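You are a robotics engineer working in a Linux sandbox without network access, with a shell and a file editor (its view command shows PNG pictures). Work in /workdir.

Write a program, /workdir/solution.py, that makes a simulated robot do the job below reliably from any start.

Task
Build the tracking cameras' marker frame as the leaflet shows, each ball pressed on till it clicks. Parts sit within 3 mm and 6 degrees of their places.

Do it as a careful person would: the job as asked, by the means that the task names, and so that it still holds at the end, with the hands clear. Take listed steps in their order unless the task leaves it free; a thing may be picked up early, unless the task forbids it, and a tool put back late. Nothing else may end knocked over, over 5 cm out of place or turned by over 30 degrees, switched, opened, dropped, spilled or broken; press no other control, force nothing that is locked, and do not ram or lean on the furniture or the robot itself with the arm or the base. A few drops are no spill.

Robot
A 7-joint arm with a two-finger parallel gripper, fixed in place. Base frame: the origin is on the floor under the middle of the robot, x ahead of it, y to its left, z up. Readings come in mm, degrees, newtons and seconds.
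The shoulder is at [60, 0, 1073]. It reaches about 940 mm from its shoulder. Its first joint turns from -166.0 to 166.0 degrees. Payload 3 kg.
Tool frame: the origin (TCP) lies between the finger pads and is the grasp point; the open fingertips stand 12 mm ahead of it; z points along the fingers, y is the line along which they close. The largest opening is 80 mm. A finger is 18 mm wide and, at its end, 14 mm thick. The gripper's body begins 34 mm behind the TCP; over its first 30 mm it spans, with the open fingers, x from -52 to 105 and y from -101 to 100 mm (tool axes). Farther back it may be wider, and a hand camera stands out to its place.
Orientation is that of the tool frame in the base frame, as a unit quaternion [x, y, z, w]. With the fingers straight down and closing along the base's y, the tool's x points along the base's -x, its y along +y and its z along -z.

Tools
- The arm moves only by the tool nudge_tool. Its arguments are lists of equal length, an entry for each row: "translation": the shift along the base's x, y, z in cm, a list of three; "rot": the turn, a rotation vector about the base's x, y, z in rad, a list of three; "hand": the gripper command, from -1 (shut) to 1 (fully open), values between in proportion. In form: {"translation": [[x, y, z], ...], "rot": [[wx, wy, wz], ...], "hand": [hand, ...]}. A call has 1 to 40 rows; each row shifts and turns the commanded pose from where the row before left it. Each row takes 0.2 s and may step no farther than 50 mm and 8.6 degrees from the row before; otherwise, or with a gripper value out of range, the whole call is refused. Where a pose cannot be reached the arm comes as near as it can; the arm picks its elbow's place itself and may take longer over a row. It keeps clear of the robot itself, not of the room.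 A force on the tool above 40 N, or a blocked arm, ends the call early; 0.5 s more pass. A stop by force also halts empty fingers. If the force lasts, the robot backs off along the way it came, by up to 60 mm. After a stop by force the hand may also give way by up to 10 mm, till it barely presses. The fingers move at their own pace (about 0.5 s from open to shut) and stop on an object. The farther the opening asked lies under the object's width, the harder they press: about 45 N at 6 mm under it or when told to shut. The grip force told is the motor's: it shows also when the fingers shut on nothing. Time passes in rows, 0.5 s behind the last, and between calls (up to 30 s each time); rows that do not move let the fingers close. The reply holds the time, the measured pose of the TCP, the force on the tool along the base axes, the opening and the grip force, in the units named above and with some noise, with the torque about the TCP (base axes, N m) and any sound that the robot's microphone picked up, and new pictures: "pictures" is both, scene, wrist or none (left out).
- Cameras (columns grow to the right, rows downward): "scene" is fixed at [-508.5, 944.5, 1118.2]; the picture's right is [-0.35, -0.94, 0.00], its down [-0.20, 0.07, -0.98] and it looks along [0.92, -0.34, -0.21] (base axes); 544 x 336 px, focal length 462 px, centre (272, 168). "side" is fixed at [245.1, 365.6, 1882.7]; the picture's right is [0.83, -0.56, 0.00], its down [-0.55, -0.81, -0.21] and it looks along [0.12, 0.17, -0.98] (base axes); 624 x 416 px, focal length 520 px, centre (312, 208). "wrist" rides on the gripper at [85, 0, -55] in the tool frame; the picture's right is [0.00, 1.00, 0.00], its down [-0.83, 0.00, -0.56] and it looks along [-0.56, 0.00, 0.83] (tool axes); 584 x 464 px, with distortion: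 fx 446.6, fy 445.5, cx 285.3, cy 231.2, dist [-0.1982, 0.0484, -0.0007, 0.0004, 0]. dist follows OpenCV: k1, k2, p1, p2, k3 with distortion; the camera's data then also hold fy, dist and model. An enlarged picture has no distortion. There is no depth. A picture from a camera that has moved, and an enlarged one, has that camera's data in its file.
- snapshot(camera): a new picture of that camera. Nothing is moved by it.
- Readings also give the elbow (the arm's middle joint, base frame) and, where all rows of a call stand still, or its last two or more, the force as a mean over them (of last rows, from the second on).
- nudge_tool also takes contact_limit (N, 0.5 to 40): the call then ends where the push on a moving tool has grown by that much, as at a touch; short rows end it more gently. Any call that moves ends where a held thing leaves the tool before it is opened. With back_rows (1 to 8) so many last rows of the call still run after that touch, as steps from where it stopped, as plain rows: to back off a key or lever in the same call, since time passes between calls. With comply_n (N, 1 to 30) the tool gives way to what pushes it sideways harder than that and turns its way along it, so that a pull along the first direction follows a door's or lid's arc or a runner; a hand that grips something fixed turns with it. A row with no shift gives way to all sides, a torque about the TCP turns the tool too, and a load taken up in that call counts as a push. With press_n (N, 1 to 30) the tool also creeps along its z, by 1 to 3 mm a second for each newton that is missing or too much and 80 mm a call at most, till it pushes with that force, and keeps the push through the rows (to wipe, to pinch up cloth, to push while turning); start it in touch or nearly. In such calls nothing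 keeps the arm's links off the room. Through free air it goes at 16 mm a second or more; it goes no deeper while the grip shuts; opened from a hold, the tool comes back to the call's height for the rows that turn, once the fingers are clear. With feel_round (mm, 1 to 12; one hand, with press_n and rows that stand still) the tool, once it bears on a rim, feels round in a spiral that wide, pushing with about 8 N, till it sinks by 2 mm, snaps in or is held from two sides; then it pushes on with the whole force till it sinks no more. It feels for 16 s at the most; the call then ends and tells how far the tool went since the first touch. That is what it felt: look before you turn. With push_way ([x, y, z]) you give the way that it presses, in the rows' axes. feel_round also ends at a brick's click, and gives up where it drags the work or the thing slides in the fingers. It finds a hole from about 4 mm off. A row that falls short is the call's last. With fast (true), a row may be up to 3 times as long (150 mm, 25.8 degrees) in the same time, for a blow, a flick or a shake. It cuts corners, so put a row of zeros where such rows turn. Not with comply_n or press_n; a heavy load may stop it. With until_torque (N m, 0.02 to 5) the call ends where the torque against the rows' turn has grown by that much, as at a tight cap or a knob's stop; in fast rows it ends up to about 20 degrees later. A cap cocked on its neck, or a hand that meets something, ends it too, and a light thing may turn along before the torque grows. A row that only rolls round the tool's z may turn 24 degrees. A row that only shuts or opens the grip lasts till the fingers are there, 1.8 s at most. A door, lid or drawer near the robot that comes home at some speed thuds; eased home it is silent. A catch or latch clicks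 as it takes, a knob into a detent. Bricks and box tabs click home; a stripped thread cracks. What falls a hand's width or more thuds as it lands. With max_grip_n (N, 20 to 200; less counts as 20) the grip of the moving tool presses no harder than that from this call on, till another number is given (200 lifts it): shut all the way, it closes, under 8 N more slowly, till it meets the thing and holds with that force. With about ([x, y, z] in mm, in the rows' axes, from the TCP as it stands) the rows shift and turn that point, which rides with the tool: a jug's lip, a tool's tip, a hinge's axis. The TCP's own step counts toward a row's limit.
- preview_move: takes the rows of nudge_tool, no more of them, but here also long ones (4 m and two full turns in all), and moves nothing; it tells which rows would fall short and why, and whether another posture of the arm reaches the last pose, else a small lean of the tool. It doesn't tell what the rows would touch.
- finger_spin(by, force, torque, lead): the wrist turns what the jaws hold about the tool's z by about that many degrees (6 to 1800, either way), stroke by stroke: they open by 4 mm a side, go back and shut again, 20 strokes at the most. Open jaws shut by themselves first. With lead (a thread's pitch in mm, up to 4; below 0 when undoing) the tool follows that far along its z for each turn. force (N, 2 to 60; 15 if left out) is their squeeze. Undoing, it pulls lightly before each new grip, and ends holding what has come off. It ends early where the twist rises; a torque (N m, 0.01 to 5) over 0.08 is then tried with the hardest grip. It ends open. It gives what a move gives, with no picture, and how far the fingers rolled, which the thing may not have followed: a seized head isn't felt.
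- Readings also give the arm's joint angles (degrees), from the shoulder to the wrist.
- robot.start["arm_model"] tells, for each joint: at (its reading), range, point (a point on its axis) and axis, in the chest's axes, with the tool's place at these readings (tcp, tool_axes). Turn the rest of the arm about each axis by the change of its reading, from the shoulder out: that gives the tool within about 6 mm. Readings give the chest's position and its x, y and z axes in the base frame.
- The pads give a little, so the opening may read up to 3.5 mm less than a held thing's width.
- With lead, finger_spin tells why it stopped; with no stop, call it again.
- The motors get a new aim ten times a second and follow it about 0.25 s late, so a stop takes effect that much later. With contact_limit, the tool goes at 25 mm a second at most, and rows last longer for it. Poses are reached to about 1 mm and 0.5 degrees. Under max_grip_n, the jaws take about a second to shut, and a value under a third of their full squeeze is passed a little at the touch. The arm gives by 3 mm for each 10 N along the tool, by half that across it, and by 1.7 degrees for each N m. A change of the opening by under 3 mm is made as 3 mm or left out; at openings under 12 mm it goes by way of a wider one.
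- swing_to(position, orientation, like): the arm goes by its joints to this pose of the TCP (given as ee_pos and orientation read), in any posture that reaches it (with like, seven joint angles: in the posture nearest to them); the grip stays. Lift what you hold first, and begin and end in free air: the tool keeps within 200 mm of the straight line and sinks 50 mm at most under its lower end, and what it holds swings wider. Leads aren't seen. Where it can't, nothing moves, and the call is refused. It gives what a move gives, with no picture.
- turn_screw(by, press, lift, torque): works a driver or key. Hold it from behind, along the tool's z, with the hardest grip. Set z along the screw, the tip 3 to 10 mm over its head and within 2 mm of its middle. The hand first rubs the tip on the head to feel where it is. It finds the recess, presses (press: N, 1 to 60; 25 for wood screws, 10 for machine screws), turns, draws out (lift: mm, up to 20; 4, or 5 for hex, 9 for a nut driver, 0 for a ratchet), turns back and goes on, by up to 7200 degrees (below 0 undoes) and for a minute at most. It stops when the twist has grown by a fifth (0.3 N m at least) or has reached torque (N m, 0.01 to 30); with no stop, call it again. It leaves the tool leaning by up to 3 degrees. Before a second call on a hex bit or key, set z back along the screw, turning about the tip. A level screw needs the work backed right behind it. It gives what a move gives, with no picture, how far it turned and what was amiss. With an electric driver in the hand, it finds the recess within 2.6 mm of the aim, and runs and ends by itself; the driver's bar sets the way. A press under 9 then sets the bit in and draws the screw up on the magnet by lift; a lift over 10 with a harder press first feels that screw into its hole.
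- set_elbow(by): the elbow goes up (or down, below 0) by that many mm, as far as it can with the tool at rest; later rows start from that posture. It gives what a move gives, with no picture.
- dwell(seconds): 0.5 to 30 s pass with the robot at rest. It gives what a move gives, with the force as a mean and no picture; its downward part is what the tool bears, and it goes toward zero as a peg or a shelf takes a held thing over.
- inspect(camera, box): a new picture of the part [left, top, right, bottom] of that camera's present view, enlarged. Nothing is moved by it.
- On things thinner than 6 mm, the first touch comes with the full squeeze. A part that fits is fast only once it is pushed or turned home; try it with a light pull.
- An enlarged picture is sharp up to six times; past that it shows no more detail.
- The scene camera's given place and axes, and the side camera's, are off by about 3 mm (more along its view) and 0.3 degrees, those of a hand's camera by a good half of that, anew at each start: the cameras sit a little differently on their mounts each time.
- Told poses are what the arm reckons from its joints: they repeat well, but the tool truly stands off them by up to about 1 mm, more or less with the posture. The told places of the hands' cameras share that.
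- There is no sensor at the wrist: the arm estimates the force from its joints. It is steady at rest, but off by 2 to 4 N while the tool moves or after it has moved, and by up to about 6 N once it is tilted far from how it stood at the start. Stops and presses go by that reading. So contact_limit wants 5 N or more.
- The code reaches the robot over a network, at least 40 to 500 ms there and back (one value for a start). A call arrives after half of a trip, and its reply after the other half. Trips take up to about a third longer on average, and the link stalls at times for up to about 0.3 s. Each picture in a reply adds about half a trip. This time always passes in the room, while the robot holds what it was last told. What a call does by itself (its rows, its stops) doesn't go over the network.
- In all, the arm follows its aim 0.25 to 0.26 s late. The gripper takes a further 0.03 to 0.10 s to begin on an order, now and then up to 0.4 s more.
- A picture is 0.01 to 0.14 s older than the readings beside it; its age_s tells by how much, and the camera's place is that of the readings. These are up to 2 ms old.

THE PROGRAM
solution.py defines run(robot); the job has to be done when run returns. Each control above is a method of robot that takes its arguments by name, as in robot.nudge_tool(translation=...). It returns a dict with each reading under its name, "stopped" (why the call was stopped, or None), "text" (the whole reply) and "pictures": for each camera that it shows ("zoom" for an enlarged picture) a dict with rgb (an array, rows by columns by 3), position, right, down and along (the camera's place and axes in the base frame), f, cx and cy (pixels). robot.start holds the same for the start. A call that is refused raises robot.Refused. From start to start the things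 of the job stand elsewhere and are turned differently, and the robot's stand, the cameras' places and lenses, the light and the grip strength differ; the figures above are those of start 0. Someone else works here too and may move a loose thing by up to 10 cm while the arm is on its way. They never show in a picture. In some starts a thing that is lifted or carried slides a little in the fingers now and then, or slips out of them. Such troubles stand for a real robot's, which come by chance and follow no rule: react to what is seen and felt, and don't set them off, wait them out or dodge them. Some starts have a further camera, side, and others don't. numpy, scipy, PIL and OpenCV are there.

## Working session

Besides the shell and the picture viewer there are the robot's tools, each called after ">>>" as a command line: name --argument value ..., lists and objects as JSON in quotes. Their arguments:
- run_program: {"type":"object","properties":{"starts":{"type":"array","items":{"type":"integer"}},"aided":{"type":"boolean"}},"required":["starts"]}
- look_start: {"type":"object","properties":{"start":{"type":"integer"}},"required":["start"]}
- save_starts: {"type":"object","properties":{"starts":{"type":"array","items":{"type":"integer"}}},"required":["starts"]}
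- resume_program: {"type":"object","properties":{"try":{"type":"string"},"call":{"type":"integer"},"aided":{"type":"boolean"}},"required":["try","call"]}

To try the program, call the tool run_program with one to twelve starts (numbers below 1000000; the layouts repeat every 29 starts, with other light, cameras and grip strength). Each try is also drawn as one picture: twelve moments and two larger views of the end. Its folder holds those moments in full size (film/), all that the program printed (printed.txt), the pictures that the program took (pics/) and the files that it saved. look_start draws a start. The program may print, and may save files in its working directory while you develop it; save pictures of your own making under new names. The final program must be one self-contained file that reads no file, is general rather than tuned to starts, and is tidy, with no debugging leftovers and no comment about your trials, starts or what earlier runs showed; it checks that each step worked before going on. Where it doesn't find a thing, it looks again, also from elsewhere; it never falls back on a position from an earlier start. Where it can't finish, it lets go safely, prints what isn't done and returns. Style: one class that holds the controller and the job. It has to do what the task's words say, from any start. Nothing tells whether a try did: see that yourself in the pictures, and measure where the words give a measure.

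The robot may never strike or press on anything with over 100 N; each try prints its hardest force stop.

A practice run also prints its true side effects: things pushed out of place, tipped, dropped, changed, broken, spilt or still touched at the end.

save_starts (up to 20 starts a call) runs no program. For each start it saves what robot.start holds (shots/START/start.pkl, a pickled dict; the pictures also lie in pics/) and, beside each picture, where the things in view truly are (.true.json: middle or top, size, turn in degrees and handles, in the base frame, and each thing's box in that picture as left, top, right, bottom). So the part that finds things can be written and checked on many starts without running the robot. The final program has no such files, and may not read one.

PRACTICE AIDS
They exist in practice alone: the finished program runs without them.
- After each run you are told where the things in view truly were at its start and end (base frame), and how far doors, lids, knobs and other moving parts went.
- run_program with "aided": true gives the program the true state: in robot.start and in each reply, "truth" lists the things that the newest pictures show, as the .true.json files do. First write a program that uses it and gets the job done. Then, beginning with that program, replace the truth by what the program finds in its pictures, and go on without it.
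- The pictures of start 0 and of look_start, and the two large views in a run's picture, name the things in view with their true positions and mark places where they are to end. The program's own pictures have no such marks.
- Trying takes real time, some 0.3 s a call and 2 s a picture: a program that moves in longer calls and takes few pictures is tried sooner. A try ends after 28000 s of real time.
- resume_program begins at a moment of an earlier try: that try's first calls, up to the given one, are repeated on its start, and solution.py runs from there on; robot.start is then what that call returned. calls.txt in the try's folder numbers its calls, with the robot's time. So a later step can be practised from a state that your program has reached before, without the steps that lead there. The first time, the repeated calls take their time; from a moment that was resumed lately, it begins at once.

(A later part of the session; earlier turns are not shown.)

```bash
cd /workdir && sed -n 1,420p src/f_job.py
```

```text
class FrameBuilder:
    """Finds the parts with the hand camera, plans each move round them and builds the frame."""

    def __init__(self, robot):
        self.robot = robot
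        start = robot.start
        self.model, self.chest = start["arm_model"], np.array(start["chest position"])
        self.shoulder = self.chest + self.model["point"][0]
        self.held = self.grip = self.first_grip = None
        self.parts, self.built, self.astray, self.snapped = {}, set(), set(), set()
        self.read(start)
        self.tool = self.aim = tool_poses(np.array([self.model["at"]]), self.model, self.chest)[0]
        self.lens = np.linalg.inv(self.tool) @ camera_pose(start["pictures"]["wrist"])
        self.bearing = self.bearing_of(self.tool[:3, 3])
        self.opening = 80.0
        self.mount = np.eye(4)
        self.white = self.table = self.ground = None
        self.surveys = 0
        self.surveyed = self.calibrated = self.sited = False

    # Moving

    def read(self, reply):
        self.reply = reply
        self.tool = make_pose(reply["ee_pos"], Rotation.from_quat(reply["orientation"]).as_rotvec(degrees=True))
        self.joints = np.array(reply["joint angles"])
        self.width = reply["grip_width"]
        if "snap" in str(reply.get("heard")):
            self.snapped.add(self.held)

    def bearing_of(self, point):
        x, y = (point - self.shoulder)[:2]
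        return np.degrees(np.arctan2(y, x))

    def follow(self, way, **options):
        """Moves through some poses, a row for each, and tells whether nothing ended the move early."""
        legs = list(zip([self.aim, *way], way))
        self.read(self.robot.nudge_tool(
            translation=[((b - a)[:3, 3] / 10).tolist() for a, b in legs],
            rot=[np.radians(turn_between(a, b)).tolist() for a, b in legs],
            hand=[self.opening / 40 - 1] * len(legs), pictures="none", **options))
        arrived = not self.reply["stopped"] and "out of reach" not in self.reply["text"]
        self.aim = way[-1] if arrived else self.tool
        self.check_hold()
        return arrived

    def move(self, target, step=40.0, **options):
        return self.follow(between(self.aim, target, step), **options)

    def rise(self, height, step=40.0):
        return self.move(shifted(self.aim, height * UP), step)

    def set_opening(self, opening):
        if opening != self.opening:
            self.opening = opening
            self.read(self.robot.nudge_tool(translation=[[0, 0, 0]] * 3, rot=[[0, 0, 0]] * 3,
                                            hand=[opening / 40 - 1] * 3, pictures="none"))

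    def check_hold(self):
        if self.held and self.width < KINDS[kind_of(self.held)].width - 7:
            name, self.held = self.held, None
            del self.parts[name]
            self.astray.add(name)
            raise RuntimeError(f"the {name} has left the fingers")

    def bodies(self, tools):
        """The frames and boxes of the hand and of what it holds."""
        hand = [(tools, hand_boxes(self.width))]
        return hand + [(tools @ self.grip, BOUNDS[self.held][None])] if self.held else hand

    def are_free(self, tools):
        """At which of these poses the hand and what it holds stay well clear of everything."""
        if self.table is None:
            return np.ones(len(tools), bool)
        bodies = self.bodies(tools)
        free = np.all([lowest(*body) > self.table + CLEARANCE - 2 for body in bodies], 0)
        bodies += [(shifted(frames, -KINDS[kind_of(self.held)].sag * UP), boxes) for frames, boxes in bodies[1:]]
        for name, points in clouds_of(self.parts, self.held).items():
            for body in bodies:
                free &= gaps(*body, points) > MARGINS.get(name, 3) + 8
        return free

    def joint_way(self, joints, count):
        return tool_poses(np.linspace(self.joints, joints, count), self.model, self.chest)

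    def travel(self, target):
        """Swings to a pose by the lowest free way, rising before and sinking after as needed."""
        for _ in range(12):
            ends = np.array([shifted(target, lift * UP) for lift in
                             np.arange(0, max(self.aim[2, 3] - target[2, 3], 0) + 70, 22)])
            rows, strains = postures(ends, self.shoulder)
            if np.isinf(strains).all():
                break
            for end, joints, strain in zip(ends, rows, strains):
                if np.isfinite(strain) and self.are_free(self.joint_way(joints, 40)).all():
                    if not (self.swing(end, joints) and (end[2, 3] == target[2, 3] or self.move(target))):
                        raise RuntimeError("the hand was stopped on its way")
                    return
            if not self.rise(25):
                self.move(shifted(self.aim, -30 * heading(self.bearing_of(self.aim[:3, 3]))))
        raise RuntimeError("there is no free way for the hand")

    def swing(self, target, joints):
        """Goes by the joints, in legs so short that they keep to the checked way; tells whether it arrived."""
        rows = np.linspace(self.joints, joints, int(np.abs(joints - self.joints)[:6].max() / 45) + 2)[1:]
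        return all(map(self.swing_leg, [*tool_poses(rows, self.model, self.chest)[:-1], target], rows))

    def swing_leg(self, target, joints):
        try:
            self.read(self.robot.swing_to(position=target[:3, 3].tolist(), like=joints.tolist(),
                                          orientation=Rotation.from_matrix(target[:3, :3]).as_quat().tolist()))
        except self.robot.Refused:
            return self.follow_corners([*self.joint_way(joints, 10)[1:-1], target], 40)
        self.aim = self.tool if self.reply["stopped"] else target
        self.check_hold()
        return not self.reply["stopped"]

    def follow_corners(self, corners, step):
        way = [pose for a, b in zip([self.aim, *corners], corners) for pose in between(a, b, step)]
        return all(self.follow(way[k:k + 40]) for k in range(0, len(way), 40))

    def carry(self, target):
        """Takes the held part to a pose of the tool: gently, low, and round things rather than over them."""
        joints, strain = postures(target, self.shoulder)
        shift = (target - self.aim)[:3, 3]
        count = int(max(np.linalg.norm(shift) / 14, np.abs(joints - self.joints).max() / 7)) + 3
        line = self.joint_way(joints[0], count)
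        line[0], line[-1] = self.aim, target
        line[:, :3, 3] = np.linspace(self.aim[:3, 3], target[:3, 3], len(line))
        line[:, 2, 3] += self.table + CLEARANCE - np.min([lowest(*body) for body in self.bodies(line)], 0)
        bow = np.outer(np.sin(np.linspace(0, np.pi, len(line))), np.cross(UP, shift))
        cost, way = min((self.route(line, bow * bulge) for bulge in (0, -0.15, 0.15, -0.3, 0.3, -0.5, 0.5)),
                        key=lambda route: route[0])
        for end, pose in ((0, self.aim), (-1, target)):
            way[end, 2, 3] = max(way[end, 2, 3], pose[2, 3])
        if np.isfinite(cost + strain[0]):
            self.follow_corners(way, 18)
        self.travel(target)

    def route(self, line, detour):
        """The cost and the poses of a way beside a line, raised where something stands in it."""
        way, rises, blocked = line.copy(), np.zeros(len(line)), np.ones(len(line), bool)
        way[:, :3, 3] += detour
        while blocked.any() and rises.max() < 220:
            blocked[blocked] = ~self.are_free(way[blocked])
            rises[blocked] += 12
            way[blocked, 2, 3] += 12
        way[:, 2, 3] += maximum_filter1d(rises, 3) - rises
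        room = lookup(self.ground, (way @ self.grip)[:, :3, 3])
        steps = np.linalg.norm(np.gradient(way[:, :2, 3], axis=0), axis=1)
        cost = steps @ (1 + rises / 20 + 3 * np.maximum(1 - room / 90, 0) ** 2)
        return cost if not blocked.any() and np.isfinite(postures(way, self.shoulder)[1]).all() else np.inf, way

    def sink(self, distance, give, step=1.2):
        """Lowers the tool by a distance, or till it lags so far behind its aim; tells how far it went."""
        top, lag = self.tool[2, 3], self.tool[2, 3] - self.aim[2, 3]
        while top - self.tool[2, 3] < distance and self.tool[2, 3] - self.aim[2, 3] - lag < give:
            if not self.rise(-step):
                break
        return top - self.tool[2, 3]

    def unload(self):
        self.rise(max(self.tool[2, 3] - self.aim[2, 3] - 0.5, 0.0), step=4)

    # Seeing

    def snap(self):
        picture = self.robot.snapshot(camera="wrist")["pictures"]["wrist"]
        self.tool = camera_pose(picture) @ np.linalg.inv(self.lens)
        if self.held:
            self.parts[self.held] = self.tool @ self.grip
        return picture, self.tool, self.width

    def look(self):
        return make_view(*self.snap(), self.white, self.mount)

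    def others(self, name):
        return {other: pose for other, pose in self.parts.items() if other != name}

    def match(self, name, pose, view, reach):
        """A part's pose near the expected one, and the share of its outline that the view bears out."""
        turn = play_of(name, pose)
        for span in (reach, 7) if reach > 12 else (reach,):
            pose = search(name, pose, [view], self.others(name), span, turn)
        return fit(name, pose, [view], self.others(name), (3, 3, 0, 0, 0, turn), span / 3)[:2]

    def locate(self, name, view, again=False):
        """Measures from near where a part is; its height is known from what it rests on."""
        reaches = (3, 10, 30)[:2 + is_lying(self.parts[name]) - again]
        pose, support = max((self.match(name, self.parts[name], view, reach) for reach in reaches),
                            key=lambda found: found[1])
        doubtful = name in ARM_LENGTH and self.is_loose(name) and overhangs(view, name, pose)
        if support < (0.8 if doubtful else 0.4):
            self.astray.add(name)
            raise RuntimeError(f"the {name} is not where it was")
        self.parts[name] = pose

    def best_match(self, name, poses, views, fallen=False):
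        """Of some likely poses of a part, the one that the views bear out best, or None."""
        best, best_score, others = None, 0.0, self.others(name)
        for pose in poses:
            sizes = [outline_size(view, name, pose, others) for view in views]
            pose, support = self.match(name, pose, views[np.argmax(sizes)], 9)
            if max(sizes) < 8 or name in POST_LENGTH and not shows_colour(views[np.argmax(sizes)], name, pose):
                continue
            score = support - 0.45
            if fallen:
                turn = play_of(name, pose)
                lean = turn * (middle_of(name, pose)[2] > self.table + 15)
                pose, support, _ = fit(name, pose, views, others, (2, 2, lean, 0, 2 * lean, turn), 3)
                score = (support - 0.45) * sum(outline_size(view, name, pose, others) for view in views)
            middle = middle_of(name, pose)[None]
            if score > best_score and all(gaps(other[None], BOUNDS[n][None], middle)[0] for n, other in others.items()):
                best, best_score = pose, score
        return best

    def usual_poses(self, name, views, classes):
        poses = [] if name in BALLS else guesses(name, resting(name, self.table), views, classes)
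        if is_round(name) and "holder" in self.parts:
            holder = self.parts["holder"]
            poses = [pose for pose in poses if gaps(holder[None], BOUNDS["holder"][None], pose[None, :3, 3])[0] > 5]
            poses += [holder @ make_pose(slot) for slot in HOLDER_SLOTS[kind_of(name)]]
        return poses

    def find_fallen(self, name, views, classes):
        """Looks for a part in all the ways that it may have come to rest."""
        seats = [self.parts[base] @ SEATS[name] for base in {BASES[name]} & self.parts.keys()]
        if name in BALLS:
            pose = find_ball(views, self.table, self.ground, self.others(name))
            return self.best_match(name, seats, views) if pose is None else pose
        poses = self.usual_poses(name, views, classes)
        if name in POST_LENGTH:
            seats += poses + guesses(name, resting(name, self.table + HOLDER_HEIGHT), views, classes)
            poses = guesses(name, resting(name, self.table, LYING[name]), views, classes)
        return self.best_match(name, seats + [lean for flat in poses for lean in leanings(name, flat)], views, True)

    def find(self, name, known, views, classes):
        """A part's pose: where it was, else where such parts stand, else wherever it may have fallen."""
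        astray = name in self.astray and name in BASES
        pose = self.find_fallen(name, views, classes) if astray else None
        if pose is None and name in known:
            pose = self.best_match(name, [known[name]], views)
        if pose is None and not astray:
            pose = self.best_match(name, self.usual_poses(name, views, classes), views)
        if pose is None and not astray and name in BASES:
            self.astray.add(name)
            pose = self.find_fallen(name, views, classes)
        return right_way_round(views, name, pose) if pose is not None and name in ARM_LENGTH else pose

    def make_out_ball(self, name, views):
        """A ball's pose from near views. One on its side may roll on, so it is followed from view to view."""
        known, others = self.parts[name], self.others(name)
        spot = middle_of(name, known) * FLAT + floor_under(name, known) * UP
        standing = search(name, search(name, make_pose(spot), views, others, 24, 0), views, others, 6, 0)
        found = [(0.0, standing)] + [(0.0, level(spot, yaw) @ resting(name, 0, tilt))
                                     for tilt, yaw in lattice(BALL_TILTS, range(0, 360, 40))]
        for view, reach in zip(views[-2:], (40, 12)):
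            matches = [self.match(name, pose, view, reach if is_lying(pose) else 3) for _, pose in found]
            found = sorted(((score + support - 4 * misprint(view, name, pose), pose)
                            for (score, _), (pose, support) in zip(found, matches)), key=lambda item: -item[0])[:6]
        return found[0][1] if found[0][0] > 0.7 else None

    def examine(self, name):
        """Looks closely, from two sides and from above, at how a part lies that has gone astray."""
        self.set_opening(80.0)
        views = self.look_round(middle_of(name, self.parts[name]), 200, (10, 10, 33))
        if len(views) < 2:
            raise RuntimeError(f"the {name} is out of reach")
        pose = (self.make_out_ball(name, views) if name in BALLS
                else self.find_fallen(name, views, [classify(view.image) for view in views]))
        if pose is None:
            del self.parts[name]
            raise RuntimeError(f"the {name} cannot be made out")
        self.parts[name] = pose
        self.astray.discard(name)

    def survey(self):
        """Looks over the table from high up, from other places each time, and finds all the parts."""
        radius, tilt = ((520, 12), (560, 18), (470, 8))[self.surveys % 3]
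        self.surveys += 1
        self.set_opening(80.0)
        bearings = np.linspace(max(self.bearing - 75, -95), min(self.bearing + 75, 95), 8)
        if self.bearing_of(self.tool[:3, 3]) > bearings.mean():
            bearings = bearings[::-1]
        shots = []
        for bearing in bearings:
            self.travel(hand_pose(self.shoulder + radius * heading(bearing) + 225 * UP, bearing + 180, tilt))
            shots.append(self.snap())
        self.white = table_colour([shot[0] for shot in shots])
        self.interpret([make_view(*shot, self.white, self.mount) for shot in shots])

    def interpret(self, views):
        if not self.calibrated:
            self.table, self.parts = find_table_height(views), {}
        leaflet = find_leaflet(views, self.table)
        if leaflet is not None:
            self.parts["leaflet"] = leaflet
        elif "leaflet" not in self.parts:
            raise RuntimeError("the leaflet is not in sight")
        views = [without(view, corners_of("leaflet", self.parts["leaflet"]), 3) for view in views]
        classes = [classify(view.image) for view in views]
        known, self.parts = self.parts, {"leaflet": self.parts["leaflet"]}
        for name in sorted(("holder", "block", *BASES), key=lambda name: name in BALLS and name in self.astray):
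            if name in self.built and BASES[name] in self.parts:
                pose = self.parts[BASES[name]] @ SEATS[name]
                if name in self.astray and self.best_match(name, [pose], views) is None:
                    self.built.remove(name)
            if name not in self.built or BASES[name] not in self.parts:
                pose = self.find(name, known, views, classes)
            if pose is not None:
                self.parts[name] = pose
        missing = [name for name in MODELS if name not in self.parts]
        if missing:
            raise RuntimeError("not in sight: " + ", ".join(missing))
        self.ground = find_ground(views, self.table, self.parts)
        self.surveyed, self.sited = True, False

    def look_round(self, spot, distance, tilts):
        """Views of a spot, one for each tilt of the hand, from sides as far apart as can be reached."""
        views, seen = [], []
        inward = -heading(self.bearing_of(spot))
        for tilt in tilts:
            tools = np.array([hand_pose((0, 0, 0), yaw, tilt) for yaw in range(0, 360, 15)])
            tools[:, :3, 3] = spot - (tools @ self.lens @ [0, 0, distance, 1])[:, :3]
            tools = np.concatenate([shifted(tools, pull * inward) for pull in (0, 30, 60)])
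            pulls = np.repeat([0, 1, 2], len(tools) // 3)
            apart = [sum(np.linalg.norm(turn_between(tool, other)) ** 0.5 for other in seen) for tool in tools]
            possible = (postures(tools, self.shoulder)[1] < 1.2) & self.are_free(tools)
            merits = np.where(possible, apart - 4 * pulls, -np.inf)
            if np.isfinite(merits.max()):
                seen.append(tools[np.argmax(merits)])
                self.travel(seen[-1])
                views.append(self.look())
        return views

    def calibrate(self):
        """Finds the camera's true place on the hand, and the table's height, from views round the block."""
        views = self.look_round(middle_of("block", self.parts["block"]), 250, (30, 0) * 3)
        if len(views) < 3:
            raise RuntimeError("the block cannot be looked at")
        starts = [self.match("block", shifted(self.parts["block"], rise * UP), views[-1], 18)[0] for rise in (-9, 0, 9)]
        pose, support, mount = max((fit("block", start, views, self.others("block"), (5, 5, 8, 0, 0, 3), reach=6,
                                        camera_slack=(1, 1, 1, 0.1, 0.1, 0.1)) for start in starts),
                                   key=lambda found: found[1])
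        if support < 0.45:
            raise RuntimeError("the views of the block disagree")
        self.parts = {name: shifted(part, (pose[2, 3] - self.table) * UP) for name, part in self.parts.items()}
        self.parts["block"], self.table, self.mount = pose, pose[2, 3], self.mount @ mount
        self.calibrated, self.surveyed = True, False

    # Planning

    def is_loose(self, name):
        return name in BASES and name not in self.built

    def rooms(self, frames, boxes, clouds):
        """For each thing and each way (a row of frames), the room that the boxes leave beyond its margin."""
        return {name: gaps(frames.reshape(-1, 4, 4), boxes, points).reshape(frames.shape[:2]).min(1)
                - MARGINS.get(name, 3) for name, points in clouds.items()}

    def crowding(self, frames, boxes, clouds):
        cost = np.zeros(len(frames))
        for name, room in self.rooms(frames, boxes, clouds).items():
            clash = BLOCKED if self.is_loose(name) else np.inf
            cost += np.where(room < 0, clash, 0.6 * np.maximum(1 - room / 18, 0) ** 2)
        return cost

    def effort(self, ways, opening, clouds, swivels=SWIVELS):
        """The cost of each way (a row of tool poses) for the arm and the hand."""
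        boxes, tools = hand_boxes(opening), ways.reshape(-1, 4, 4)
        joints, strain = postures(tools, self.shoulder, swivels)
        strain[lowest(tools, boxes) < self.table + 0.5] = np.inf
        cost = strain.reshape(ways.shape[:2]).max(1)
        cost[(np.abs(np.diff(joints.reshape(*ways.shape[:2], 7), axis=1)) > 90).any((1, 2))] = np.inf
        possible = np.isfinite(cost)
        cost[possible] = np.maximum(cost[possible], postures(shifted(ways[possible, 0], HOVER * UP), self.shoulder)[1])
        possible = np.isfinite(cost)
        cost[possible] += self.crowding(ways[possible], boxes, clouds)
        wrists = (tools @ levels(-joints[:, 4:] * UP, 0)).reshape(ways.shape)
        possible = np.isfinite(cost)
        cost[possible] += self.crowding(wrists[possible], WRIST_LINK, clouds)
        return cost

    def efforts(self, name, poses, grips, clouds):
        ways = (poses[:, None] @ grips).reshape(-1, 1, 4, 4)
        return self.effort(ways, opening_for(name, poses[0]), clouds).reshape(len(poses), -1)

    def plan(self, name, parts, goals, goal_costs, anyhow=False):
        """The cheapest way to take a part and to set it down at one of the goals."""
        clouds, starts = clouds_of(parts, name), spun(name, parts[name])
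        grips, costs = grips_of(name, parts[name], anyhow)
        takes = self.efforts(name, starts, grips, clouds)
        best = np.argsort(costs + takes.min(0))[:40]
        grips, costs, takes = grips[best], costs[best], takes[:, best]
        puts = self.efforts(name, goals, grips, clouds) + goal_costs[:, None]
        twists = (3 - np.einsum("sij,gij->sg", starts[:, :3, :3], goals[:, :3, :3])) / 8
        costs = costs + takes[:, None] + puts + twists[..., None]
        start, goal, grip = np.unravel_index(np.argmin(costs), costs.shape)
        return Plan(costs.min(), grips[grip], np.array([starts[start], goals[goal]]))

    def plan_fitting(self, name, parts):
        goals = spun(name, parts[BASES[name]] @ SEATS[name])
        outward = (goals[0] - parts["block"])[:3, 3] * FLAT
        against_arm = np.maximum(goals[:, :3, 0] @ outward / (np.linalg.norm(outward) + 10) - 0.4, 0)
        crowding = self.crowding(goals[:1, None], BOUNDS[name][None], clouds_of(parts, name, BASES[name]))
        return self.plan(name, parts, goals, crowding + 4 * against_arm * is_round(name))

    def outlook(self, site):
        """The cost of building the frame with the block at a site."""
        parts, cost = {**self.parts, "block": site}, 0.0
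        for name, base in BASES.items():
            step = self.plan_fitting(name, parts).cost
            if np.isinf(step) and name in ARM_LENGTH:
                step = BLOCKED + self.plan_drag(name, parts).cost
            cost += min(step, 4 * BLOCKED)
            parts[name] = parts[base] @ SEATS[name]
        return cost
```

```bash
cd /workdir && sed -n 420,866p src/f_job.py
```

```text
    def places(self, name, reach, turns, outline):
        """Level poses round a part at which an outline lies on the table, with their costs."""
        pose = self.parts[name]
        steps = np.arange(-reach, reach + 1, 20)
        moves = lattice(steps, steps, turns)
        poses = levels(moves + [*pose[:2, 3], yaw_of(pose)], self.table)
        points = place_all(poses, outline)
        room = lookup(self.ground, points).min(1)
        radii = np.linalg.norm((points - self.shoulder) * FLAT, axis=2)
        costs = (np.linalg.norm(moves[:, :2], axis=1) / 300 + np.abs(moves[:, 2]) / 240
                 + 3 * np.maximum(1 - room / 30, 0) ** 2 + (np.maximum(radii.max(1) - 720, 0) / 70) ** 2
                 + (np.maximum(380 - radii.min(1), 0) / 50) ** 2)
        best = np.argsort(np.where(room > 3, costs, np.inf))[:min((room > 3).sum(), 1500)]
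        return poses[best], costs[best]

    def glance(self, sites):
        """A quick guess at the cost of building the frame at each site."""
        frame, gone, costs = completed({"block": np.eye(4)}), ["block"], np.zeros(len(sites))
        for name in ARM_LENGTH:
            gone.append(name)
            clouds = clouds_of(self.parts, *gone)
            costs += self.efforts(name, sites @ frame[name], grips_of(name)[0][[5, 7]], clouds).min(1)
            costs += self.crowding(sites[:, None] @ frame[name], BOUNDS[name][None], clouds)
        for name in POST_LENGTH:
            apart = np.linalg.norm((sites @ frame[name] - self.parts["holder"])[:, :2, 3], axis=1)
            costs += 2 * np.maximum(1 - apart / 220, 0)
        return costs

    def plan_slides(self, sites):
        """For each site, the cheapest way to slide the block there."""
        block, clouds = self.parts["block"], clouds_of(self.parts, "block")
        ways = np.array([slide_way(block, site, 9) for site in sites])
        grips, costs = grips_of("block")
        opening = opening_for("block", block)
        costs = costs + np.stack([self.effort(ways @ grip, opening, clouds, SWIVELS[:1]) for grip in grips], 1)
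        costs += 1 + self.crowding(ways[:, 1:], BOUNDS["block"][None], clouds)[:, None]
        room = lookup(self.ground, place_all(ways[:, 1:], footprint("block")))
        costs += 2 * BLOCKED * (room < 2).mean(2).max(1)[:, None]
        costs[np.abs(sites - block)[:, :2].max((1, 2)) < 1e-3] = 0
        return [Plan(cost.min(), grips[cost.argmin()], way) for cost, way in zip(costs, ways)]

    def plan_site(self):
        """The slide that brings the block to where the frame is built most easily."""
        frame = completed({"block": np.eye(4)})
        outline = np.vstack([place(frame[name], footprint(name)) for name in ("block", *ARM_LENGTH)])
        sites, costs = self.places("block", 300, np.arange(-180, 180, 15), outline)
        glances = self.glance(sites)
        best = np.argsort(costs + glances)[:300]
        slides = [slide._replace(cost=slide.cost + cost)
                  for slide, cost in zip(self.plan_slides(sites[best]), costs[best])]
        shortlist = np.argsort([slide.cost for slide in slides] + glances[best])[:10]
        return min((slides[k]._replace(cost=slides[k].cost + self.outlook(slides[k].way[-1])) for k in shortlist),
                   key=lambda plan: plan.cost)

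    def plan_parking(self, name, needed, tilt=0.0):
        """How to set a part down, standing or tilted, well away from the needed points and from all else."""
        rest, clouds, lying = resting(name, 0, tilt), clouds_of(self.parts, name), tilt > 0
        corners, righting = corners_of(name, rest), is_lying(self.parts[name]) and not lying
        turns = np.arange(-180, 180, 20) if play_of(name, rest) else [0]
        covered = place(rest, CLOUDS[name]) if lying else footprint(name)
        spots, costs = self.places(name, 240 if is_round(name) else 360, turns, covered)
        padded = np.array([corners.min(0), corners.max(0)]) + np.outer((-1, 1), FLAT) * (25 if is_round(name) else 12)
        costs += self.crowding(spots[:, None], padded[None], {**clouds, "needed": needed})
        best = np.argsort(costs)[:600 if lying else 60]
        spots, costs = spots[best] @ rest, costs[best]
        if righting:
            tops = np.array([self.parts["holder"] @ make_pose(spot) for spot in HOLDER_SPOTS])
            crowding = self.crowding(tops[:, None], BOUNDS[name][None], clouds_of(self.parts, name, "holder"))
            spots, costs = np.concatenate([spots, tops]), np.concatenate([costs, crowding + (name not in BALLS)])
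        grips = grips_of(name, rest)[0][:2 if lying else None]
        costs += self.efforts(name, spots, grips, clouds).min(1).clip(0, BLOCKED)
        best = np.argsort(costs)[:len(costs) if righting else 40 if lying else 8]
        goals = np.array([spun(name, spot) for spot in spots[best]])
        costs = np.repeat(costs[best], goals.shape[1])
        return self.plan(name, self.parts, goals.reshape(-1, 4, 4), costs, not righting)

    def plan_drag(self, name, parts):
        """How to draw an arm nearer, or a lying post along its axis, with the shut fingers on its back."""
        pose, clouds = parts[name], clouds_of(parts, name)
        outward = (middle_of(name, pose) - self.shoulder) * FLAT
        bearing = self.bearing_of(middle_of(name, pose))
        if name in ARM_LENGTH:
            swerves = np.linspace(-60, 60, 5)
            shifts = -np.clip(np.linalg.norm(outward) - 760, 40, 80) * heading(bearing + swerves)
            costs = (swerves / 50) ** 2
        else:
            shifts = np.outer((-45, 45, -80, 80, -120, 120), heading(yaw_of(pose)))
            costs = np.linalg.norm(shifts, axis=1) / 100
        ways = np.array([[shifted(pose, shift * t) for t in np.linspace(0, 1, 4)] for shift in shifts])
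        costs += self.crowding(ways[:, 1:], BOUNDS[name][None] + [[4], [-4]], clouds)
        costs += 2 * BLOCKED * (lookup(self.ground, place_all(ways[:, -1], CLOUDS[name])) < 2).mean(1)
        if is_lying(pose):
            costs += self.efforts(name, ways[:, -1], grips_of(name, pose, True)[0], clouds).min(1).clip(0, BLOCKED)
        grips, grip_costs = presses_of(name, pose, bearing)
        costs = costs[:, None] + grip_costs + [self.effort(way @ grips[:, None], 0, clouds) for way in ways]
        way, grip = np.unravel_index(np.argmin(costs), costs.shape)
        return Plan(costs.min(), grips[grip], ways[way])

    def blockers(self, name, plan, opening):
        clouds = clouds_of(self.parts, name)
        hand = self.rooms((plan.way @ plan.grip)[None], hand_boxes(opening), clouds)
        part = self.rooms(plan.way[None, 1:], BOUNDS[name][None], clouds)
        return [other for other in clouds if self.is_loose(other) and min(hand[other], part[other]) < 0]

    # Handling

    def approach(self, name, plan, opening):
        """Brings the hand over a part and measures the part."""
        self.parts[name] = plan.way[0]
        self.set_opening(opening)
        self.travel(shifted(plan.way[0] @ plan.grip, HOVER * UP))
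        view = self.look()
        self.locate(name, view)
        if name in ARM_LENGTH:
            self.parts[name] = right_way_round([view], name, self.parts[name])
            if self.parts[name][:3, 0] @ plan.way[0][:3, 0] < 0:
                raise RuntimeError(f"the {name} lies the other way round")

    def take(self, name, plan):
        self.approach(name, plan, opening_for(name, plan.way[0]))
        if not self.move(self.parts[name] @ plan.grip, step=3, contact_limit=9):
            raise RuntimeError(f"the fingers did not get down to the {name}")
        self.locate(name, self.look(), again=True)
        miss = (self.parts[name] @ plan.grip - self.tool)[:3, 3]
        if np.linalg.norm(miss) > 0.6:
            self.move(shifted(self.aim, miss))
        grip = np.linalg.inv(self.tool) @ self.parts[name]
        self.set_opening(0.0)
        if not -3.5 < self.width - KINDS[kind_of(name)].width < (9 if is_lying(self.parts[name]) else 3.5):
            raise RuntimeError(f"the fingers did not close on the {name}")
        self.held, self.grip, self.first_grip = name, grip, grip

    def lift(self):
        if not (self.rise(22, step=5) and self.rise(15)):
            raise RuntimeError(f"the {self.held} did not come up")

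    def release(self, pose=None):
        """Lets go of the held part, which rests at a pose or else flat on the table, and rises clear of it."""
        name, self.held = self.held, None
        held = self.tool @ self.grip
        self.parts[name] = level(held[:3, 3] * FLAT + self.table * UP, yaw_of(held)) if pose is None else pose
        self.set_opening(opening_for(name, self.parts[name]))
        self.rise(20, step=8)
        self.rise(55)

    def slipped(self, pivot, slide, roll, pitch):
        """The held part's pose, had it slid down and then tipped about a pivot since it was taken."""
        slip = make_pose(turn=(roll, pitch, 0)) @ make_pose(-slide * UP)
        return pivot @ slip @ np.linalg.inv(pivot) @ self.tool @ self.first_grip

    def fit_held(self, start, view, slack, reach, pivot):
        """The held part's pose near a start, the share of its outline borne out, and its merit by that."""
        others = self.others(self.held)
        pose, support, _ = fit(self.held, start, [view], others, slack, reach, pivot)
        return pose, support, (support - 0.4) * outline_size(view, self.held, pose, others)

    def find_upset(self, pose, view, pivot):
        """A clearly better pose of a round part whose top has come down between the pads, or None."""
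        name, upset = self.held, UPSETS[kind_of(self.held)]
        view = view._replace(valid=np.ones_like(view.valid))
        best, least = None, max(upset.doubt * self.fit_held(pose, view, KINDS[kind_of(name)].firm, 1.5, pivot)[2], 0)
        for start in [self.tool @ self.grip] + [self.slipped(pivot, *slip) for slip in upset.slips]:
            pose, support, merit = self.fit_held(start, view, upset.slack, 3.5, pivot)
            above = place(pose, BOUNDS[name][1] * UP)[2] - self.tool[2, 3]
            if merit > least and support > 0.65 and -8 < above < 18:
                best, least = pose, merit
        return best

    def measure_grip(self, view):
        """Measures how the held part lies between the fingers, where it may have slid down or tipped."""
        name, kind = self.held, KINDS[kind_of(self.held)]
        expected = self.tool @ self.grip
        size = outline_size(view, name, expected, self.others(name))
        if size < (7 if name in POST_LENGTH else 25):
            return
        pivot = make_pose(self.tool[:3, 3]) @ shifted(expected, -expected[:3, 3])
        # A short post shows too little to be measured, unless it has slid out from between the fingers.
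        pose, support, merit = self.fit_held(expected, view, kind.firm, 1.5, pivot) if size >= 12 else (expected, 0, 7)
        trusted = abs((np.linalg.inv(expected) @ pose)[0, 3]) < 2
        merit *= 1.12 if trusted else 1
        starts = [(expected, 0.0)] + [(self.slipped(pivot, *slip), np.hypot(*slip[1:])) for slip in kind.slips]
        for start, tipping in starts if support < 0.93 or not trusted else ():
            slid, _, rival = self.fit_held(start, view, kind.loose, 2.5, pivot)
            if rival * (1 - tipping / 200) > merit:
                pose, merit = slid, rival * (1 - tipping / 200)
        upset = self.find_upset(pose, view, pivot) if is_round(name) else None
        if upset is None and merit <= 0:
            raise RuntimeError(f"the {name} cannot be seen between the fingers")
        self.parts[name] = pose if upset is None else upset
        self.grip = np.linalg.inv(self.tool) @ self.parts[name]

    def steer(self, goal):
        """Moves so that the held part comes to a pose."""
        if not self.move(goal @ np.linalg.inv(self.tool @ self.grip) @ self.aim, step=15):
            raise RuntimeError(f"the {self.held} was stopped on its way")

    def trim(self, goal):
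        """The arm settles in small jerks, so it is rocked a little till the held part rests on its aim."""
        for count in range(14):
            spot = (self.tool @ self.grip)[:3, 3]
            miss = goal[:3, 3] - spot
            if np.linalg.norm(miss * (1, 1, 0.2)) < 0.22:
                break
            gain = 1.0 if np.linalg.norm(miss * FLAT) > 0.8 else np.array([0.4, 0.4, 1.0])
            self.move(make_pose(spot + gain * miss, 0.1 * heading(137 * count)) @ shifted(self.aim, -spot), step=6)

    def height_over(self, goal):
        return (self.tool @ self.grip - goal)[2, 3]

    def insert(self, name, plan):
        """Lines the held part up by sight and feels it into its seat, trying beside the aim after a miss."""
        base, depth = BASES[name], KINDS[kind_of(name)].depth
        seat = np.linalg.inv(self.parts[base]) @ plan.way[-1]
        self.carry(shifted(plan.way[-1], (depth + 55) * UP) @ np.linalg.inv(self.grip))

        def aim():
            view = self.look()
            self.measure_grip(view)
            self.locate(base, view)
            return self.parts[base] @ seat

        for gap in (25, 10):
            self.steer(shifted(aim(), (depth + gap) * UP))
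        for offset in OFFSETS:
            goal = aim() @ make_pose((*offset, 0))
            self.trim(shifted(goal, (depth + 2) * UP))
            if self.sink(6, give=1.6) > 4 and self.press_home(goal):
                self.unload()
                return self.release(goal)
            self.unload()
            self.rise(max(depth + 10 - self.height_over(goal), 0), step=6)
        raise RuntimeError(f"the {name} does not go into the {base}")

    def press_home(self, goal):
        if self.held not in BALLS:
            self.sink(self.height_over(goal) + 3, give=2.5, step=2)
            return self.height_over(goal) < 3
        self.snapped.discard(self.held)
        for _ in range(16):
            if self.held in self.snapped or self.reply["contact_force"][2] > 30 or not self.rise(-1.2):
                break
        return self.held in self.snapped

    def is_seated(self, name):
        seat = self.parts[BASES[name]] @ SEATS[name]
        return np.linalg.norm(middle_of(name, self.parts[name]) - middle_of(name, seat)) < 3

    def confirm(self, name):
        """Makes sure by sight that a part that was let go sits in its seat."""
        self.locate(name, self.look())
        if not self.is_seated(name):
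            self.astray.add(name)
            raise RuntimeError(f"the {name} has not stayed in its seat")
        self.parts[name] = self.parts[BASES[name]] @ SEATS[name]
        self.built.add(name)

    def set_down(self, spot):
        self.carry(shifted(spot, 30 * UP) @ np.linalg.inv(self.grip))
        self.measure_grip(self.look())
        self.steer(shifted(spot, 6 * UP))
        self.sink(12, give=1.2)
        self.unload()
        if is_lying(spot):
            self.astray.add(self.held)
        self.release(spot)

    def slide_block(self, plan):
        self.take("block", plan)
        way = slide_way(self.parts["block"], plan.way[-1], 40)
        arrived = self.follow(way @ np.linalg.inv(way[0]) @ self.aim, contact_limit=25)
        self.release()
        self.locate("block", self.look())
        miss = corners_of("block", self.parts["block"]) - corners_of("block", way[-1])
        self.sited = arrived and np.abs(miss).max() < 6

    def drag(self, name, plan):
        self.approach(name, plan, 0.0)
        if not self.move(shifted(self.parts[name] @ plan.grip, 5 * UP), step=3, contact_limit=9):
            raise RuntimeError(f"the fingers did not get down to the {name}")
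        if self.sink(12, give=1.8) >= 12:
            raise RuntimeError(f"the fingers did not meet the {name}")
        self.move(shifted(self.aim, (plan.way[-1] - plan.way[0])[:3, 3]), step=4, contact_limit=15)
        self.rise(60)
        self.set_opening(80.0)
        self.parts[name] = shifted(self.parts[name], 0.7 * (plan.way[-1] - plan.way[0])[:3, 3])
        self.astray |= {name} & POST_LENGTH.keys()
        self.surveyed = False

    # The job

    def park(self, name, plan):
        self.take(name, plan)
        self.lift()
        self.set_down(plan.way[-1])

    def move_aside(self, name, needed):
        """Parks a part out of the way, standing rather than as it lies, or else drags it."""
        if name in self.astray:
            self.examine(name)
        lying, opening = is_lying(self.parts[name]), opening_for(name, self.parts[name])
        options = [(self.plan_parking(name, needed), 0, opening, self.park)]
        for tilt in () if not lying else BALL_TILTS if name in BALLS else [LYING[name]]:
            if tilt < tilt_of(self.parts[name]) + 25:
                options.append((self.plan_parking(name, needed, tilt), BLOCKED + tilt / 12, opening, self.park))
        if name in ARM_LENGTH or name in POST_LENGTH and lying:
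            options.append((self.plan_drag(name, self.parts), 4 * BLOCKED if lying else BLOCKED / 2, 0, self.drag))
        for plan, _, opening, action in sorted(options, key=lambda option: option[0].cost + option[1]):
            if np.isfinite(plan.cost) and not self.blockers(name, plan, opening):
                return action(name, plan)
        raise RuntimeError(f"the {name} cannot be reached")

    def make_way(self, name, plan):
        """Moves aside a loose part that is in a plan's way; tells whether there was one."""
        opening = opening_for(name, plan.way[0])
        blockers = self.blockers(name, plan, opening)
        if blockers:
            site = plan.way[-1] if name == "block" else self.parts["block"]
            ways = [swept(plan.way, BOUNDS[name][None]), swept(plan.way @ plan.grip, hand_boxes(opening))]
            self.move_aside(blockers[0], np.vstack([frame_before(blockers[0], site), *ways]))
        return bool(blockers)

    def site_block(self):
        plan = self.plan_site()
        if np.isinf(plan.cost):
            raise RuntimeError("there is no place for the frame")
        for name in ARM_LENGTH:
            if np.isinf(self.efforts(name, self.parts[name][None], grips_of(name, anyhow=True)[0], {}).min()):
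                now, later = (self.plan_drag(name, {**self.parts, "block": block}) for block in plan.way[[0, -1]])
                if now.cost < min(later.cost, BLOCKED):
                    return self.drag(name, now)
        if np.allclose(plan.way[0], plan.way[-1], atol=1e-3):
            self.sited = True
        elif not self.make_way("block", plan):
            self.slide_block(plan)

    def advance(self, name):
        """Fits a part, or first stands it up, or brings nearer what could not be taken, or clears the way."""
        frame, parts = completed({"block": self.parts["block"]}), dict(self.parts)
        if name in self.astray:
            self.examine(name)
            parts[name] = self.parts[name]
            if self.is_seated(name) and (name not in BALLS or name in self.snapped):
                return self.confirm(name)
        for part in self.left_to_do()[:2 if name == "red arm" else 1]:
            if is_lying(parts[part]) or np.isinf(self.plan_fitting(part, parts).cost):
                return self.move_aside(part, frame_before(part, frame["block"]))
            parts[part] = frame[part]
        plan = self.plan_fitting(name, self.parts)
        if not self.make_way(name, plan):
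            self.take(name, plan)
            self.lift()
            self.insert(name, plan)
            self.confirm(name)

    def measure_skews(self):
        """Measures the built frame; tells how far the middle of each arm stands to the side of its place."""
        self.set_opening(80.0)
        views = self.look_round(np.mean([self.parts[post][:3, 3] for post in POST_LENGTH], 0), 290, (20, 20))
        if not views:
            raise RuntimeError("the frame cannot be looked at")
        for name in ("block", *ARM_LENGTH):
            self.locate(name, max(views, key=lambda view: outline_size(view, name, self.parts[name], self.parts)))
            self.parts[name] = fit(name, self.parts[name], views, self.others(name), (2, 2, 0, 0, 0, 2))[0]
        self.parts.update(completed({name: self.parts[name] for name in ("block", *ARM_LENGTH)}))
        return {arm: abs(middle_of(arm, np.linalg.inv(self.parts["block"] @ SEATS[arm]) @ self.parts[arm])[1])
                for arm in ARM_LENGTH}

    def straighten(self, arm):
        """Leads an arm back to its place by its ball, which goes a little too far first, as the post has play."""
        ball = next(ball for ball in BALLS if BASES[BASES[ball]] == arm)
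        plan = self.plan_fitting(ball, self.parts)
        if np.isinf(plan.cost):
            raise RuntimeError(f"the {ball} cannot be reached")
        self.take(ball, plan)
        frame = completed({"block": self.parts["block"]})
        shift = (frame[ball] - self.parts[ball])[:3, 3] * FLAT
        goal = shifted(self.aim, shift)
        if self.move(shifted(goal, 3 * unit(shift)), step=1.5, contact_limit=9):
            self.move(goal, step=1.5)
        self.release(frame[ball])
        self.parts.update(frame)

    def square_up(self):
        """Straightens any arm that has swung in its slot; tells whether both stand square in the end."""
        for rounds_left in range(5, -1, -1):
            skews = self.measure_skews()
            if max(skews.values()) < MOST_SKEW or not rounds_left:
                return max(skews.values()) < MOST_SKEW
            self.straighten(max(skews, key=skews.get))

    def back_off(self):
        """Sets down what the hand holds and lifts the open hand clear."""
        if self.held in BASES:
            self.astray.add(self.held)
            try:
                self.unload()
                self.lift()
                self.parts[self.held] = self.tool @ self.grip
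                around = place(self.parts["block"], lattice(range(-100, 201, 20), range(-100, 201, 20), [10]))
                plan = self.plan_parking(self.held, around, LYING[self.held] if is_lying(self.parts[self.held]) else 0)
                self.set_down(plan.way[-1])
            except RuntimeError as trouble:
                print(f"Setback: {trouble}.")
        if self.held in BASES:
            self.sink(250, give=2.5, step=2)
            self.unload()
        if self.held:
            self.release()
        elif self.tool[2, 3] < self.shoulder[2] - 50:
            self.set_opening(self.opening or min(self.width + 15, 80.0))
            self.rise(60)

    def left_to_do(self):
        return [name for name in BASES if name not in self.built]

    def build(self):
        setbacks, square = 0, False
        for _ in range(120):
            try:
                if not self.surveyed:
                    self.survey()
                elif not self.calibrated:
                    self.calibrate()
                elif not (self.sited or self.built):
                    self.site_block()
                elif self.left_to_do():
                    self.advance(self.left_to_do()[0])
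                else:
                    square = self.square_up()
                    break
            except RuntimeError as trouble:
                print(f"Setback: {trouble}.")
                self.surveyed, setbacks = False, setbacks + 1
                self.back_off()
                if setbacks > 15:
                    break
        if self.tool[2, 3] < self.shoulder[2]:
            self.rise(80)
        if self.left_to_do():
            print("Not fitted: " + ", ".join(self.left_to_do()) + ".")
        else:
            print("The frame is built." if square else "All parts are fitted, but an arm may stand askew.")


def run(robot):
    FrameBuilder(robot).build()
```

```bash
cd /workdir && cat dev/mock.py && cat src/a_head.py
```

```text
from off import *
import traceback
WS=pickle.load(open('/workdir/tmp/worlds.pkl','rb'))
right_way_round=lambda v,n,p:p
FrameBuilder.approach.__globals__["right_way_round"]=right_way_round
class Robot:
    class Refused(Exception): pass
class Mock(FrameBuilder):
    def __init__(s,n,seed=None):
        r=Robot();r.start=pickle.load(open(f'/workdir/shots/{n}/start.pkl','rb'));super().__init__(r)
        table,parts,g=WS[n][:3];s.table=774.;s.ground=Chart(*g);s.log=[];s.world0=None
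        s.parts={k:shifted(p,(774-table)*UP) for k,p in parts.items()}
        if BALLS[0] not in s.parts:
            H=s.parts['holder']
            if place(np.linalg.inv(H),s.parts['blue post'][:3,3])[1]<0: H=H@level((0,0,0),180)
            for b,x in zip(BALLS,(-55,0,55)): s.parts[b]=H@make_pose((x,-30,22))
        s.calibrated=s.surveyed=True;s.world0=dict(s.parts);s.top=0
    def survey(s): s.log.append('S');s.surveyed=True;s.sited=False;s.set_opening(80.)
    def follow(s,way,**k):
        for p in way:
            sw=np.arange(-70,71,2.);q,sp=joint_angles(p[None],s.shoulder,sw)
            ok=(sp[0]>0)&(q[0]>JOINT_LOW-[60,5,12,22,12,40,10]).all(1)&(q[0]<JOINT_HIGH+[60,5,12,8,12,12,10]).all(1)
            d=np.where(ok,np.abs(q[0]-s.joints).sum(1),np.inf)
            if d.min()>200: s.log.append('SHORT');s.aim=s.tool;return False
            s.joints=q[0][d.argmin()];s.tool=s.aim=p
        return True
    def swing(s,t,j): s.tool=s.aim=t;s.joints=j;s.top=max(s.top,(t@s.grip)[2,3]-774 if s.held else 0);return True
    def set_opening(s,o): s.opening=o;s.width=o or s.w
    def approach(s,n,p,o): s.w=KINDS[kind_of(n)].width*(o>0);s.log.append(f'{n[:7].replace(" ","")}:{p.cost:.1f}/t{np.degrees(np.arcsin(p.grip[2,0])):.0f}');return super().approach(n,p,o)
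    def look(s):
        if s.held: s.parts[s.held]=s.tool@s.grip
    def locate(s,*a): pass

    def examine(s,n): s.astray.discard(n)
    def measure_grip(s,v): pass
    def trim(s,g): s.steer(g)
    def sink(s,d,give,step=0): s.rise(-d);return d
    def press_home(s,goal): s.rise(-s.height_over(goal));return True
    def set_down(s,spot): s.log.append('PARK'+'lie'*bool(is_lying(spot))+'top'*bool(spot[2,3]>790 and not is_lying(spot)));n=s.held;super().set_down(spot);s.parts[n]=spot
    def drag(s,n,p): s.log.append('DRAG');super().drag(n,p)
    fall=None
    def insert(s,n,p):
        if n==s.fall:
            s.fall=None;s.held=None;s.astray.add(n);cl=clouds_of(s.parts,n)
            for _ in range(200):
                t=s.rng.random();c=p.way[0][:3,3]*t+p.way[-1][:3,3]*(1-t)+s.rng.normal(size=3)*50
                P=level((*c[:2],774),s.rng.random()*360)@resting(n,0,LYING[n])
                if lookup(s.ground,corners_of(n,P)).min()>0 and min(gaps(P[None],BOUNDS[n][None],c)[0] for c in cl.values())>0: break
            s.parts[n]=P;s.log=[f'gap{min(gaps(P[None],BOUNDS[n][None],c)[0] for c in cl.values()):.0f}'];s.world0[n]=P;s.left_to_do=lambda:[n]*(n not in s.built);raise RuntimeError('fell '+n)
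        super().insert(n,p)
    def back_off(s): s.held=None;s.rise(60)
def draw(m,n):
    c=m.world0['block'][:2,3];k=0.42;px=lambda P:np.round(((P[:,:2]-c)*[k,-k]+190)).astype('i4')
    X,Y=np.meshgrid(np.arange(380),np.arange(380));im=np.where((lookup(m.ground,np.dstack([(X-190)/k+c[0],(190-Y)/k+c[1]]))>0)[...,None],235,150).repeat(3,2).astype('u1')
    col=lambda n:{'red':(0,0,220),'green':(0,160,0),'blue':(220,0,0),'holder':(60,150,210),'block':(50,50,50)}.get(n.split()[0],(120,120,120))
    for W,fill in((m.world0,0),(m.parts,1)):
        for nm,p in W.items():
            h=cv2.convexHull(px(corners_of(nm,p)))
            cv2.fillConvexPoly(im,h,col(nm)) if fill and nm in('block',*BASES) else cv2.polylines(im,[h],True,col(nm),1)
    cv2.circle(im,tuple(map(int,px(m.shoulder[None])[0])),int(800*k),(0,200,200),1);cv2.putText(im,str(n),(5,20),0,0.7,(255,0,255),2);return im
def one(n):
    k,n=divmod(n,100);m=Mock(n);t=time.time();m.rng=np.random.default_rng(k*100+n)
    if k: m.fall=list(BASES)[2+(k+n)%6]
    import io,contextlib;o=io.StringIO()
    with contextlib.redirect_stdout(o):
        try: m.build()
        except Exception: print(traceback.format_exc())
    print(n,f'{time.time()-t:.0f}s top{m.top:.0f}',' '.join(m.log),o.getvalue().replace('\n',' '),flush=True);return draw(m,n)
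if __name__=='__main__':
    from multiprocessing import Pool
    with Pool(2) as P: ims=P.map(one,[int(a) for a in sys.argv[1:]] or sorted(WS),1)
    mont(ims,'/workdir/tmp/a.png',5,0.8)
"""Builds the tracking cameras' marker frame as its leaflet shows.

Lengths are in mm, angles in degrees; poses are 4 x 4 matrices in the base frame.
A part's origin lies on its underside: in the middle, or for an arm at the tip of
its dovetail, with x running to its hole.
"""
from collections import namedtuple

import cv2
import numpy as np
from scipy.ndimage import maximum_filter1d
from scipy.spatial import ConvexHull
from scipy.spatial.transform import Rotation

UP = np.array([0.0, 0.0, 1.0])
FLAT = np.array([1.0, 1.0, 0.0])

Piece = namedtuple("Piece", "points planes tone")
View = namedtuple("View", "image valid camera focal centre")


def unit(v):
    return v / np.linalg.norm(v, axis=-1, keepdims=True)


def dot(a, b):
    return (a * b).sum(-1, keepdims=True)


def wrap(angle):
    return (angle + 180.0) % 360.0 - 180.0


def heading(angle):
    a = np.radians(angle)
    return np.stack([np.cos(a), np.sin(a), 0.0 * a], -1)


def make_pose(position=(0, 0, 0), turn=(0, 0, 0)):
    """A pose from a position and a rotation vector."""
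    pose = np.eye(4)
    pose[:3, :3] = cv2.Rodrigues(np.radians(np.array(turn, float)))[0]
    pose[:3, 3] = position
    return pose


def level(position, yaw=0.0):
    return make_pose(position, (0, 0, yaw))


def hand_pose(position, yaw, tilt=0.0):
    """Fingers down, the camera towards yaw and raised by tilt."""
    return level(position, yaw) @ make_pose(turn=(180, 0, 0)) @ make_pose(turn=(0, tilt, 0))


def shifted(pose, shift):
    return make_pose(shift) @ pose


def place(pose, points):
    return np.asarray(points, float) @ pose[:3, :3].T + pose[:3, 3]


def yaw_of(pose):
    return np.degrees(np.arctan2(-pose[0, 1], pose[1, 1]))


def tilt_of(pose):
    return np.degrees(np.arccos(np.clip(pose[2, 2], -1, 1)))


def is_lying(pose):
    return tilt_of(pose) > 40


def turn_between(a, b):
    return Rotation.from_matrix(b[:3, :3] @ a[:3, :3].T).as_rotvec(degrees=True)


def lattice(*axes):
    return np.stack(np.meshgrid(*axes, indexing="ij"), -1).reshape(-1, len(axes)).astype(float)


def solid(points, tone=None):
    planes = np.unique(ConvexHull(points).equations.round(4), axis=0)
    return Piece(np.asarray(points, float), planes, tone)


def ring(radius, height, x=0.0, y=0.0):
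    return radius * heading(np.arange(0, 360, 7.5)) + [x, y, height]


def turned(profile, tone=None):
    return solid(np.vstack([ring(radius, height) for radius, height in profile]), tone)


def bar(sections, height, tone, bevel=0.3):
    """A bevelled bar along x, from its sections (x, half width) at both ends."""
    (x0, w0), (x1, w1) = sections
    return solid([(x, side * w, z)
                  for z, cut in ((0, bevel), (bevel, 0), (height - bevel, 0), (height, bevel))
                  for x, w in ((x0 + cut, w0 - cut), (x1 - cut, w1 - cut))
                  for side in (-1, 1)], tone)


def mark(radius, x, y, height, tone):
    return Piece(ring(radius, height, x, y), None, tone)


THICKNESS = 20.0
HOLDER_HEIGHT = 22.0
SPIGOT = 16.0
STUD = 6.0
BALL_CENTRE = 18.5
ARM_LENGTH = {"red arm": 166.0, "green arm": 126.0}
POST_LENGTH = {"blue post": 117.0, "green post": 87.0, "red post": 62.0}
BALLS = ("first ball", "second ball", "third ball")
HOLE_FROM_END = 14.0
# The tilt of a part that lies on its side. A ball may also rest with its collar in the air.
LYING = {**dict.fromkeys(POST_LENGTH, 90.0), **dict.fromkeys(BALLS, 79.0)}
BALL_TILTS = (79.0, 115.0, 150.0, 180.0)


def arm_model(name):
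    length, tone = ARM_LENGTH[name], name.split()[0]
    return [bar([(0, 12.0), (17, 6.7)], THICKNESS, tone), bar([(17, 13), (length, 13)], THICKNESS, tone),
            mark(6.4, length - HOLE_FROM_END, 0, THICKNESS, "hole in " + tone)]


def post_model(name):
    top = POST_LENGTH[name] - STUD
    return [turned([(8.4, SPIGOT - 0.3), (8.4, top - 1), (7.4, top)], name.split()[0]),
            turned([(6, 0), (6, SPIGOT)]), turned([(3, top), (3, top + STUD)])]


def ball_model():
    profile = [(12.5 * np.cos(a), BALL_CENTRE + 12.5 * np.sin(a)) for a in np.radians(np.arange(-85, 90, 10))]
    return [turned(profile, "grey"), turned([(7.2, 0), (7.2, 7.2)], "dark")]


MODELS = {
    "block": [bar([(-40, 40), (40, 40)], THICKNESS, "dark"), mark(6.4, 0, 0, THICKNESS, "hole"),
              mark(6, 28, -25, THICKNESS, "red"), mark(6, -25, 28, THICKNESS, "green")],
    "holder": [bar([(-80, 55), (80, 55)], HOLDER_HEIGHT, "wood"), mark(6.4, 55, 30, HOLDER_HEIGHT, "hole")],
    "leaflet": [solid(lattice((-210, 210), (0, 310), (-3, 0)))],
    **{name: arm_model(name) for name in ARM_LENGTH},
    **{name: post_model(name) for name in POST_LENGTH},
    **{name: ball_model() for name in BALLS},
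}

# Weights of R, G and B that come out higher on a piece than around it.
TONES = {"red": (0.95, -0.55, -0.55), "green": (-0.55, 0.95, -0.55), "blue": (-0.55, -0.55, 0.95),
         "wood": (1, 0, -1), "dark": (-0.25, -0.25, -0.25), "hole": (-0.33, -0.33, -0.33),
         "hole in red": (-0.7, 0, 0), "hole in green": (0, -0.7, 0)}

FINGER = np.vstack([lattice((-9.5, 9.5), (0, 14), (-9, 12)), lattice((-11, 11), (16, 27), (-34, -26))])

BOUNDS = {name: np.array([f(np.vstack([piece.points for piece in pieces]), 0) for f in (np.min, np.max)])
          for name, pieces in MODELS.items()}


def middle_of(name, pose):
    return place(pose, BOUNDS[name].mean(0))


def corners_of(name, pose):
    return place(pose, lattice(*BOUNDS[name].T))
```

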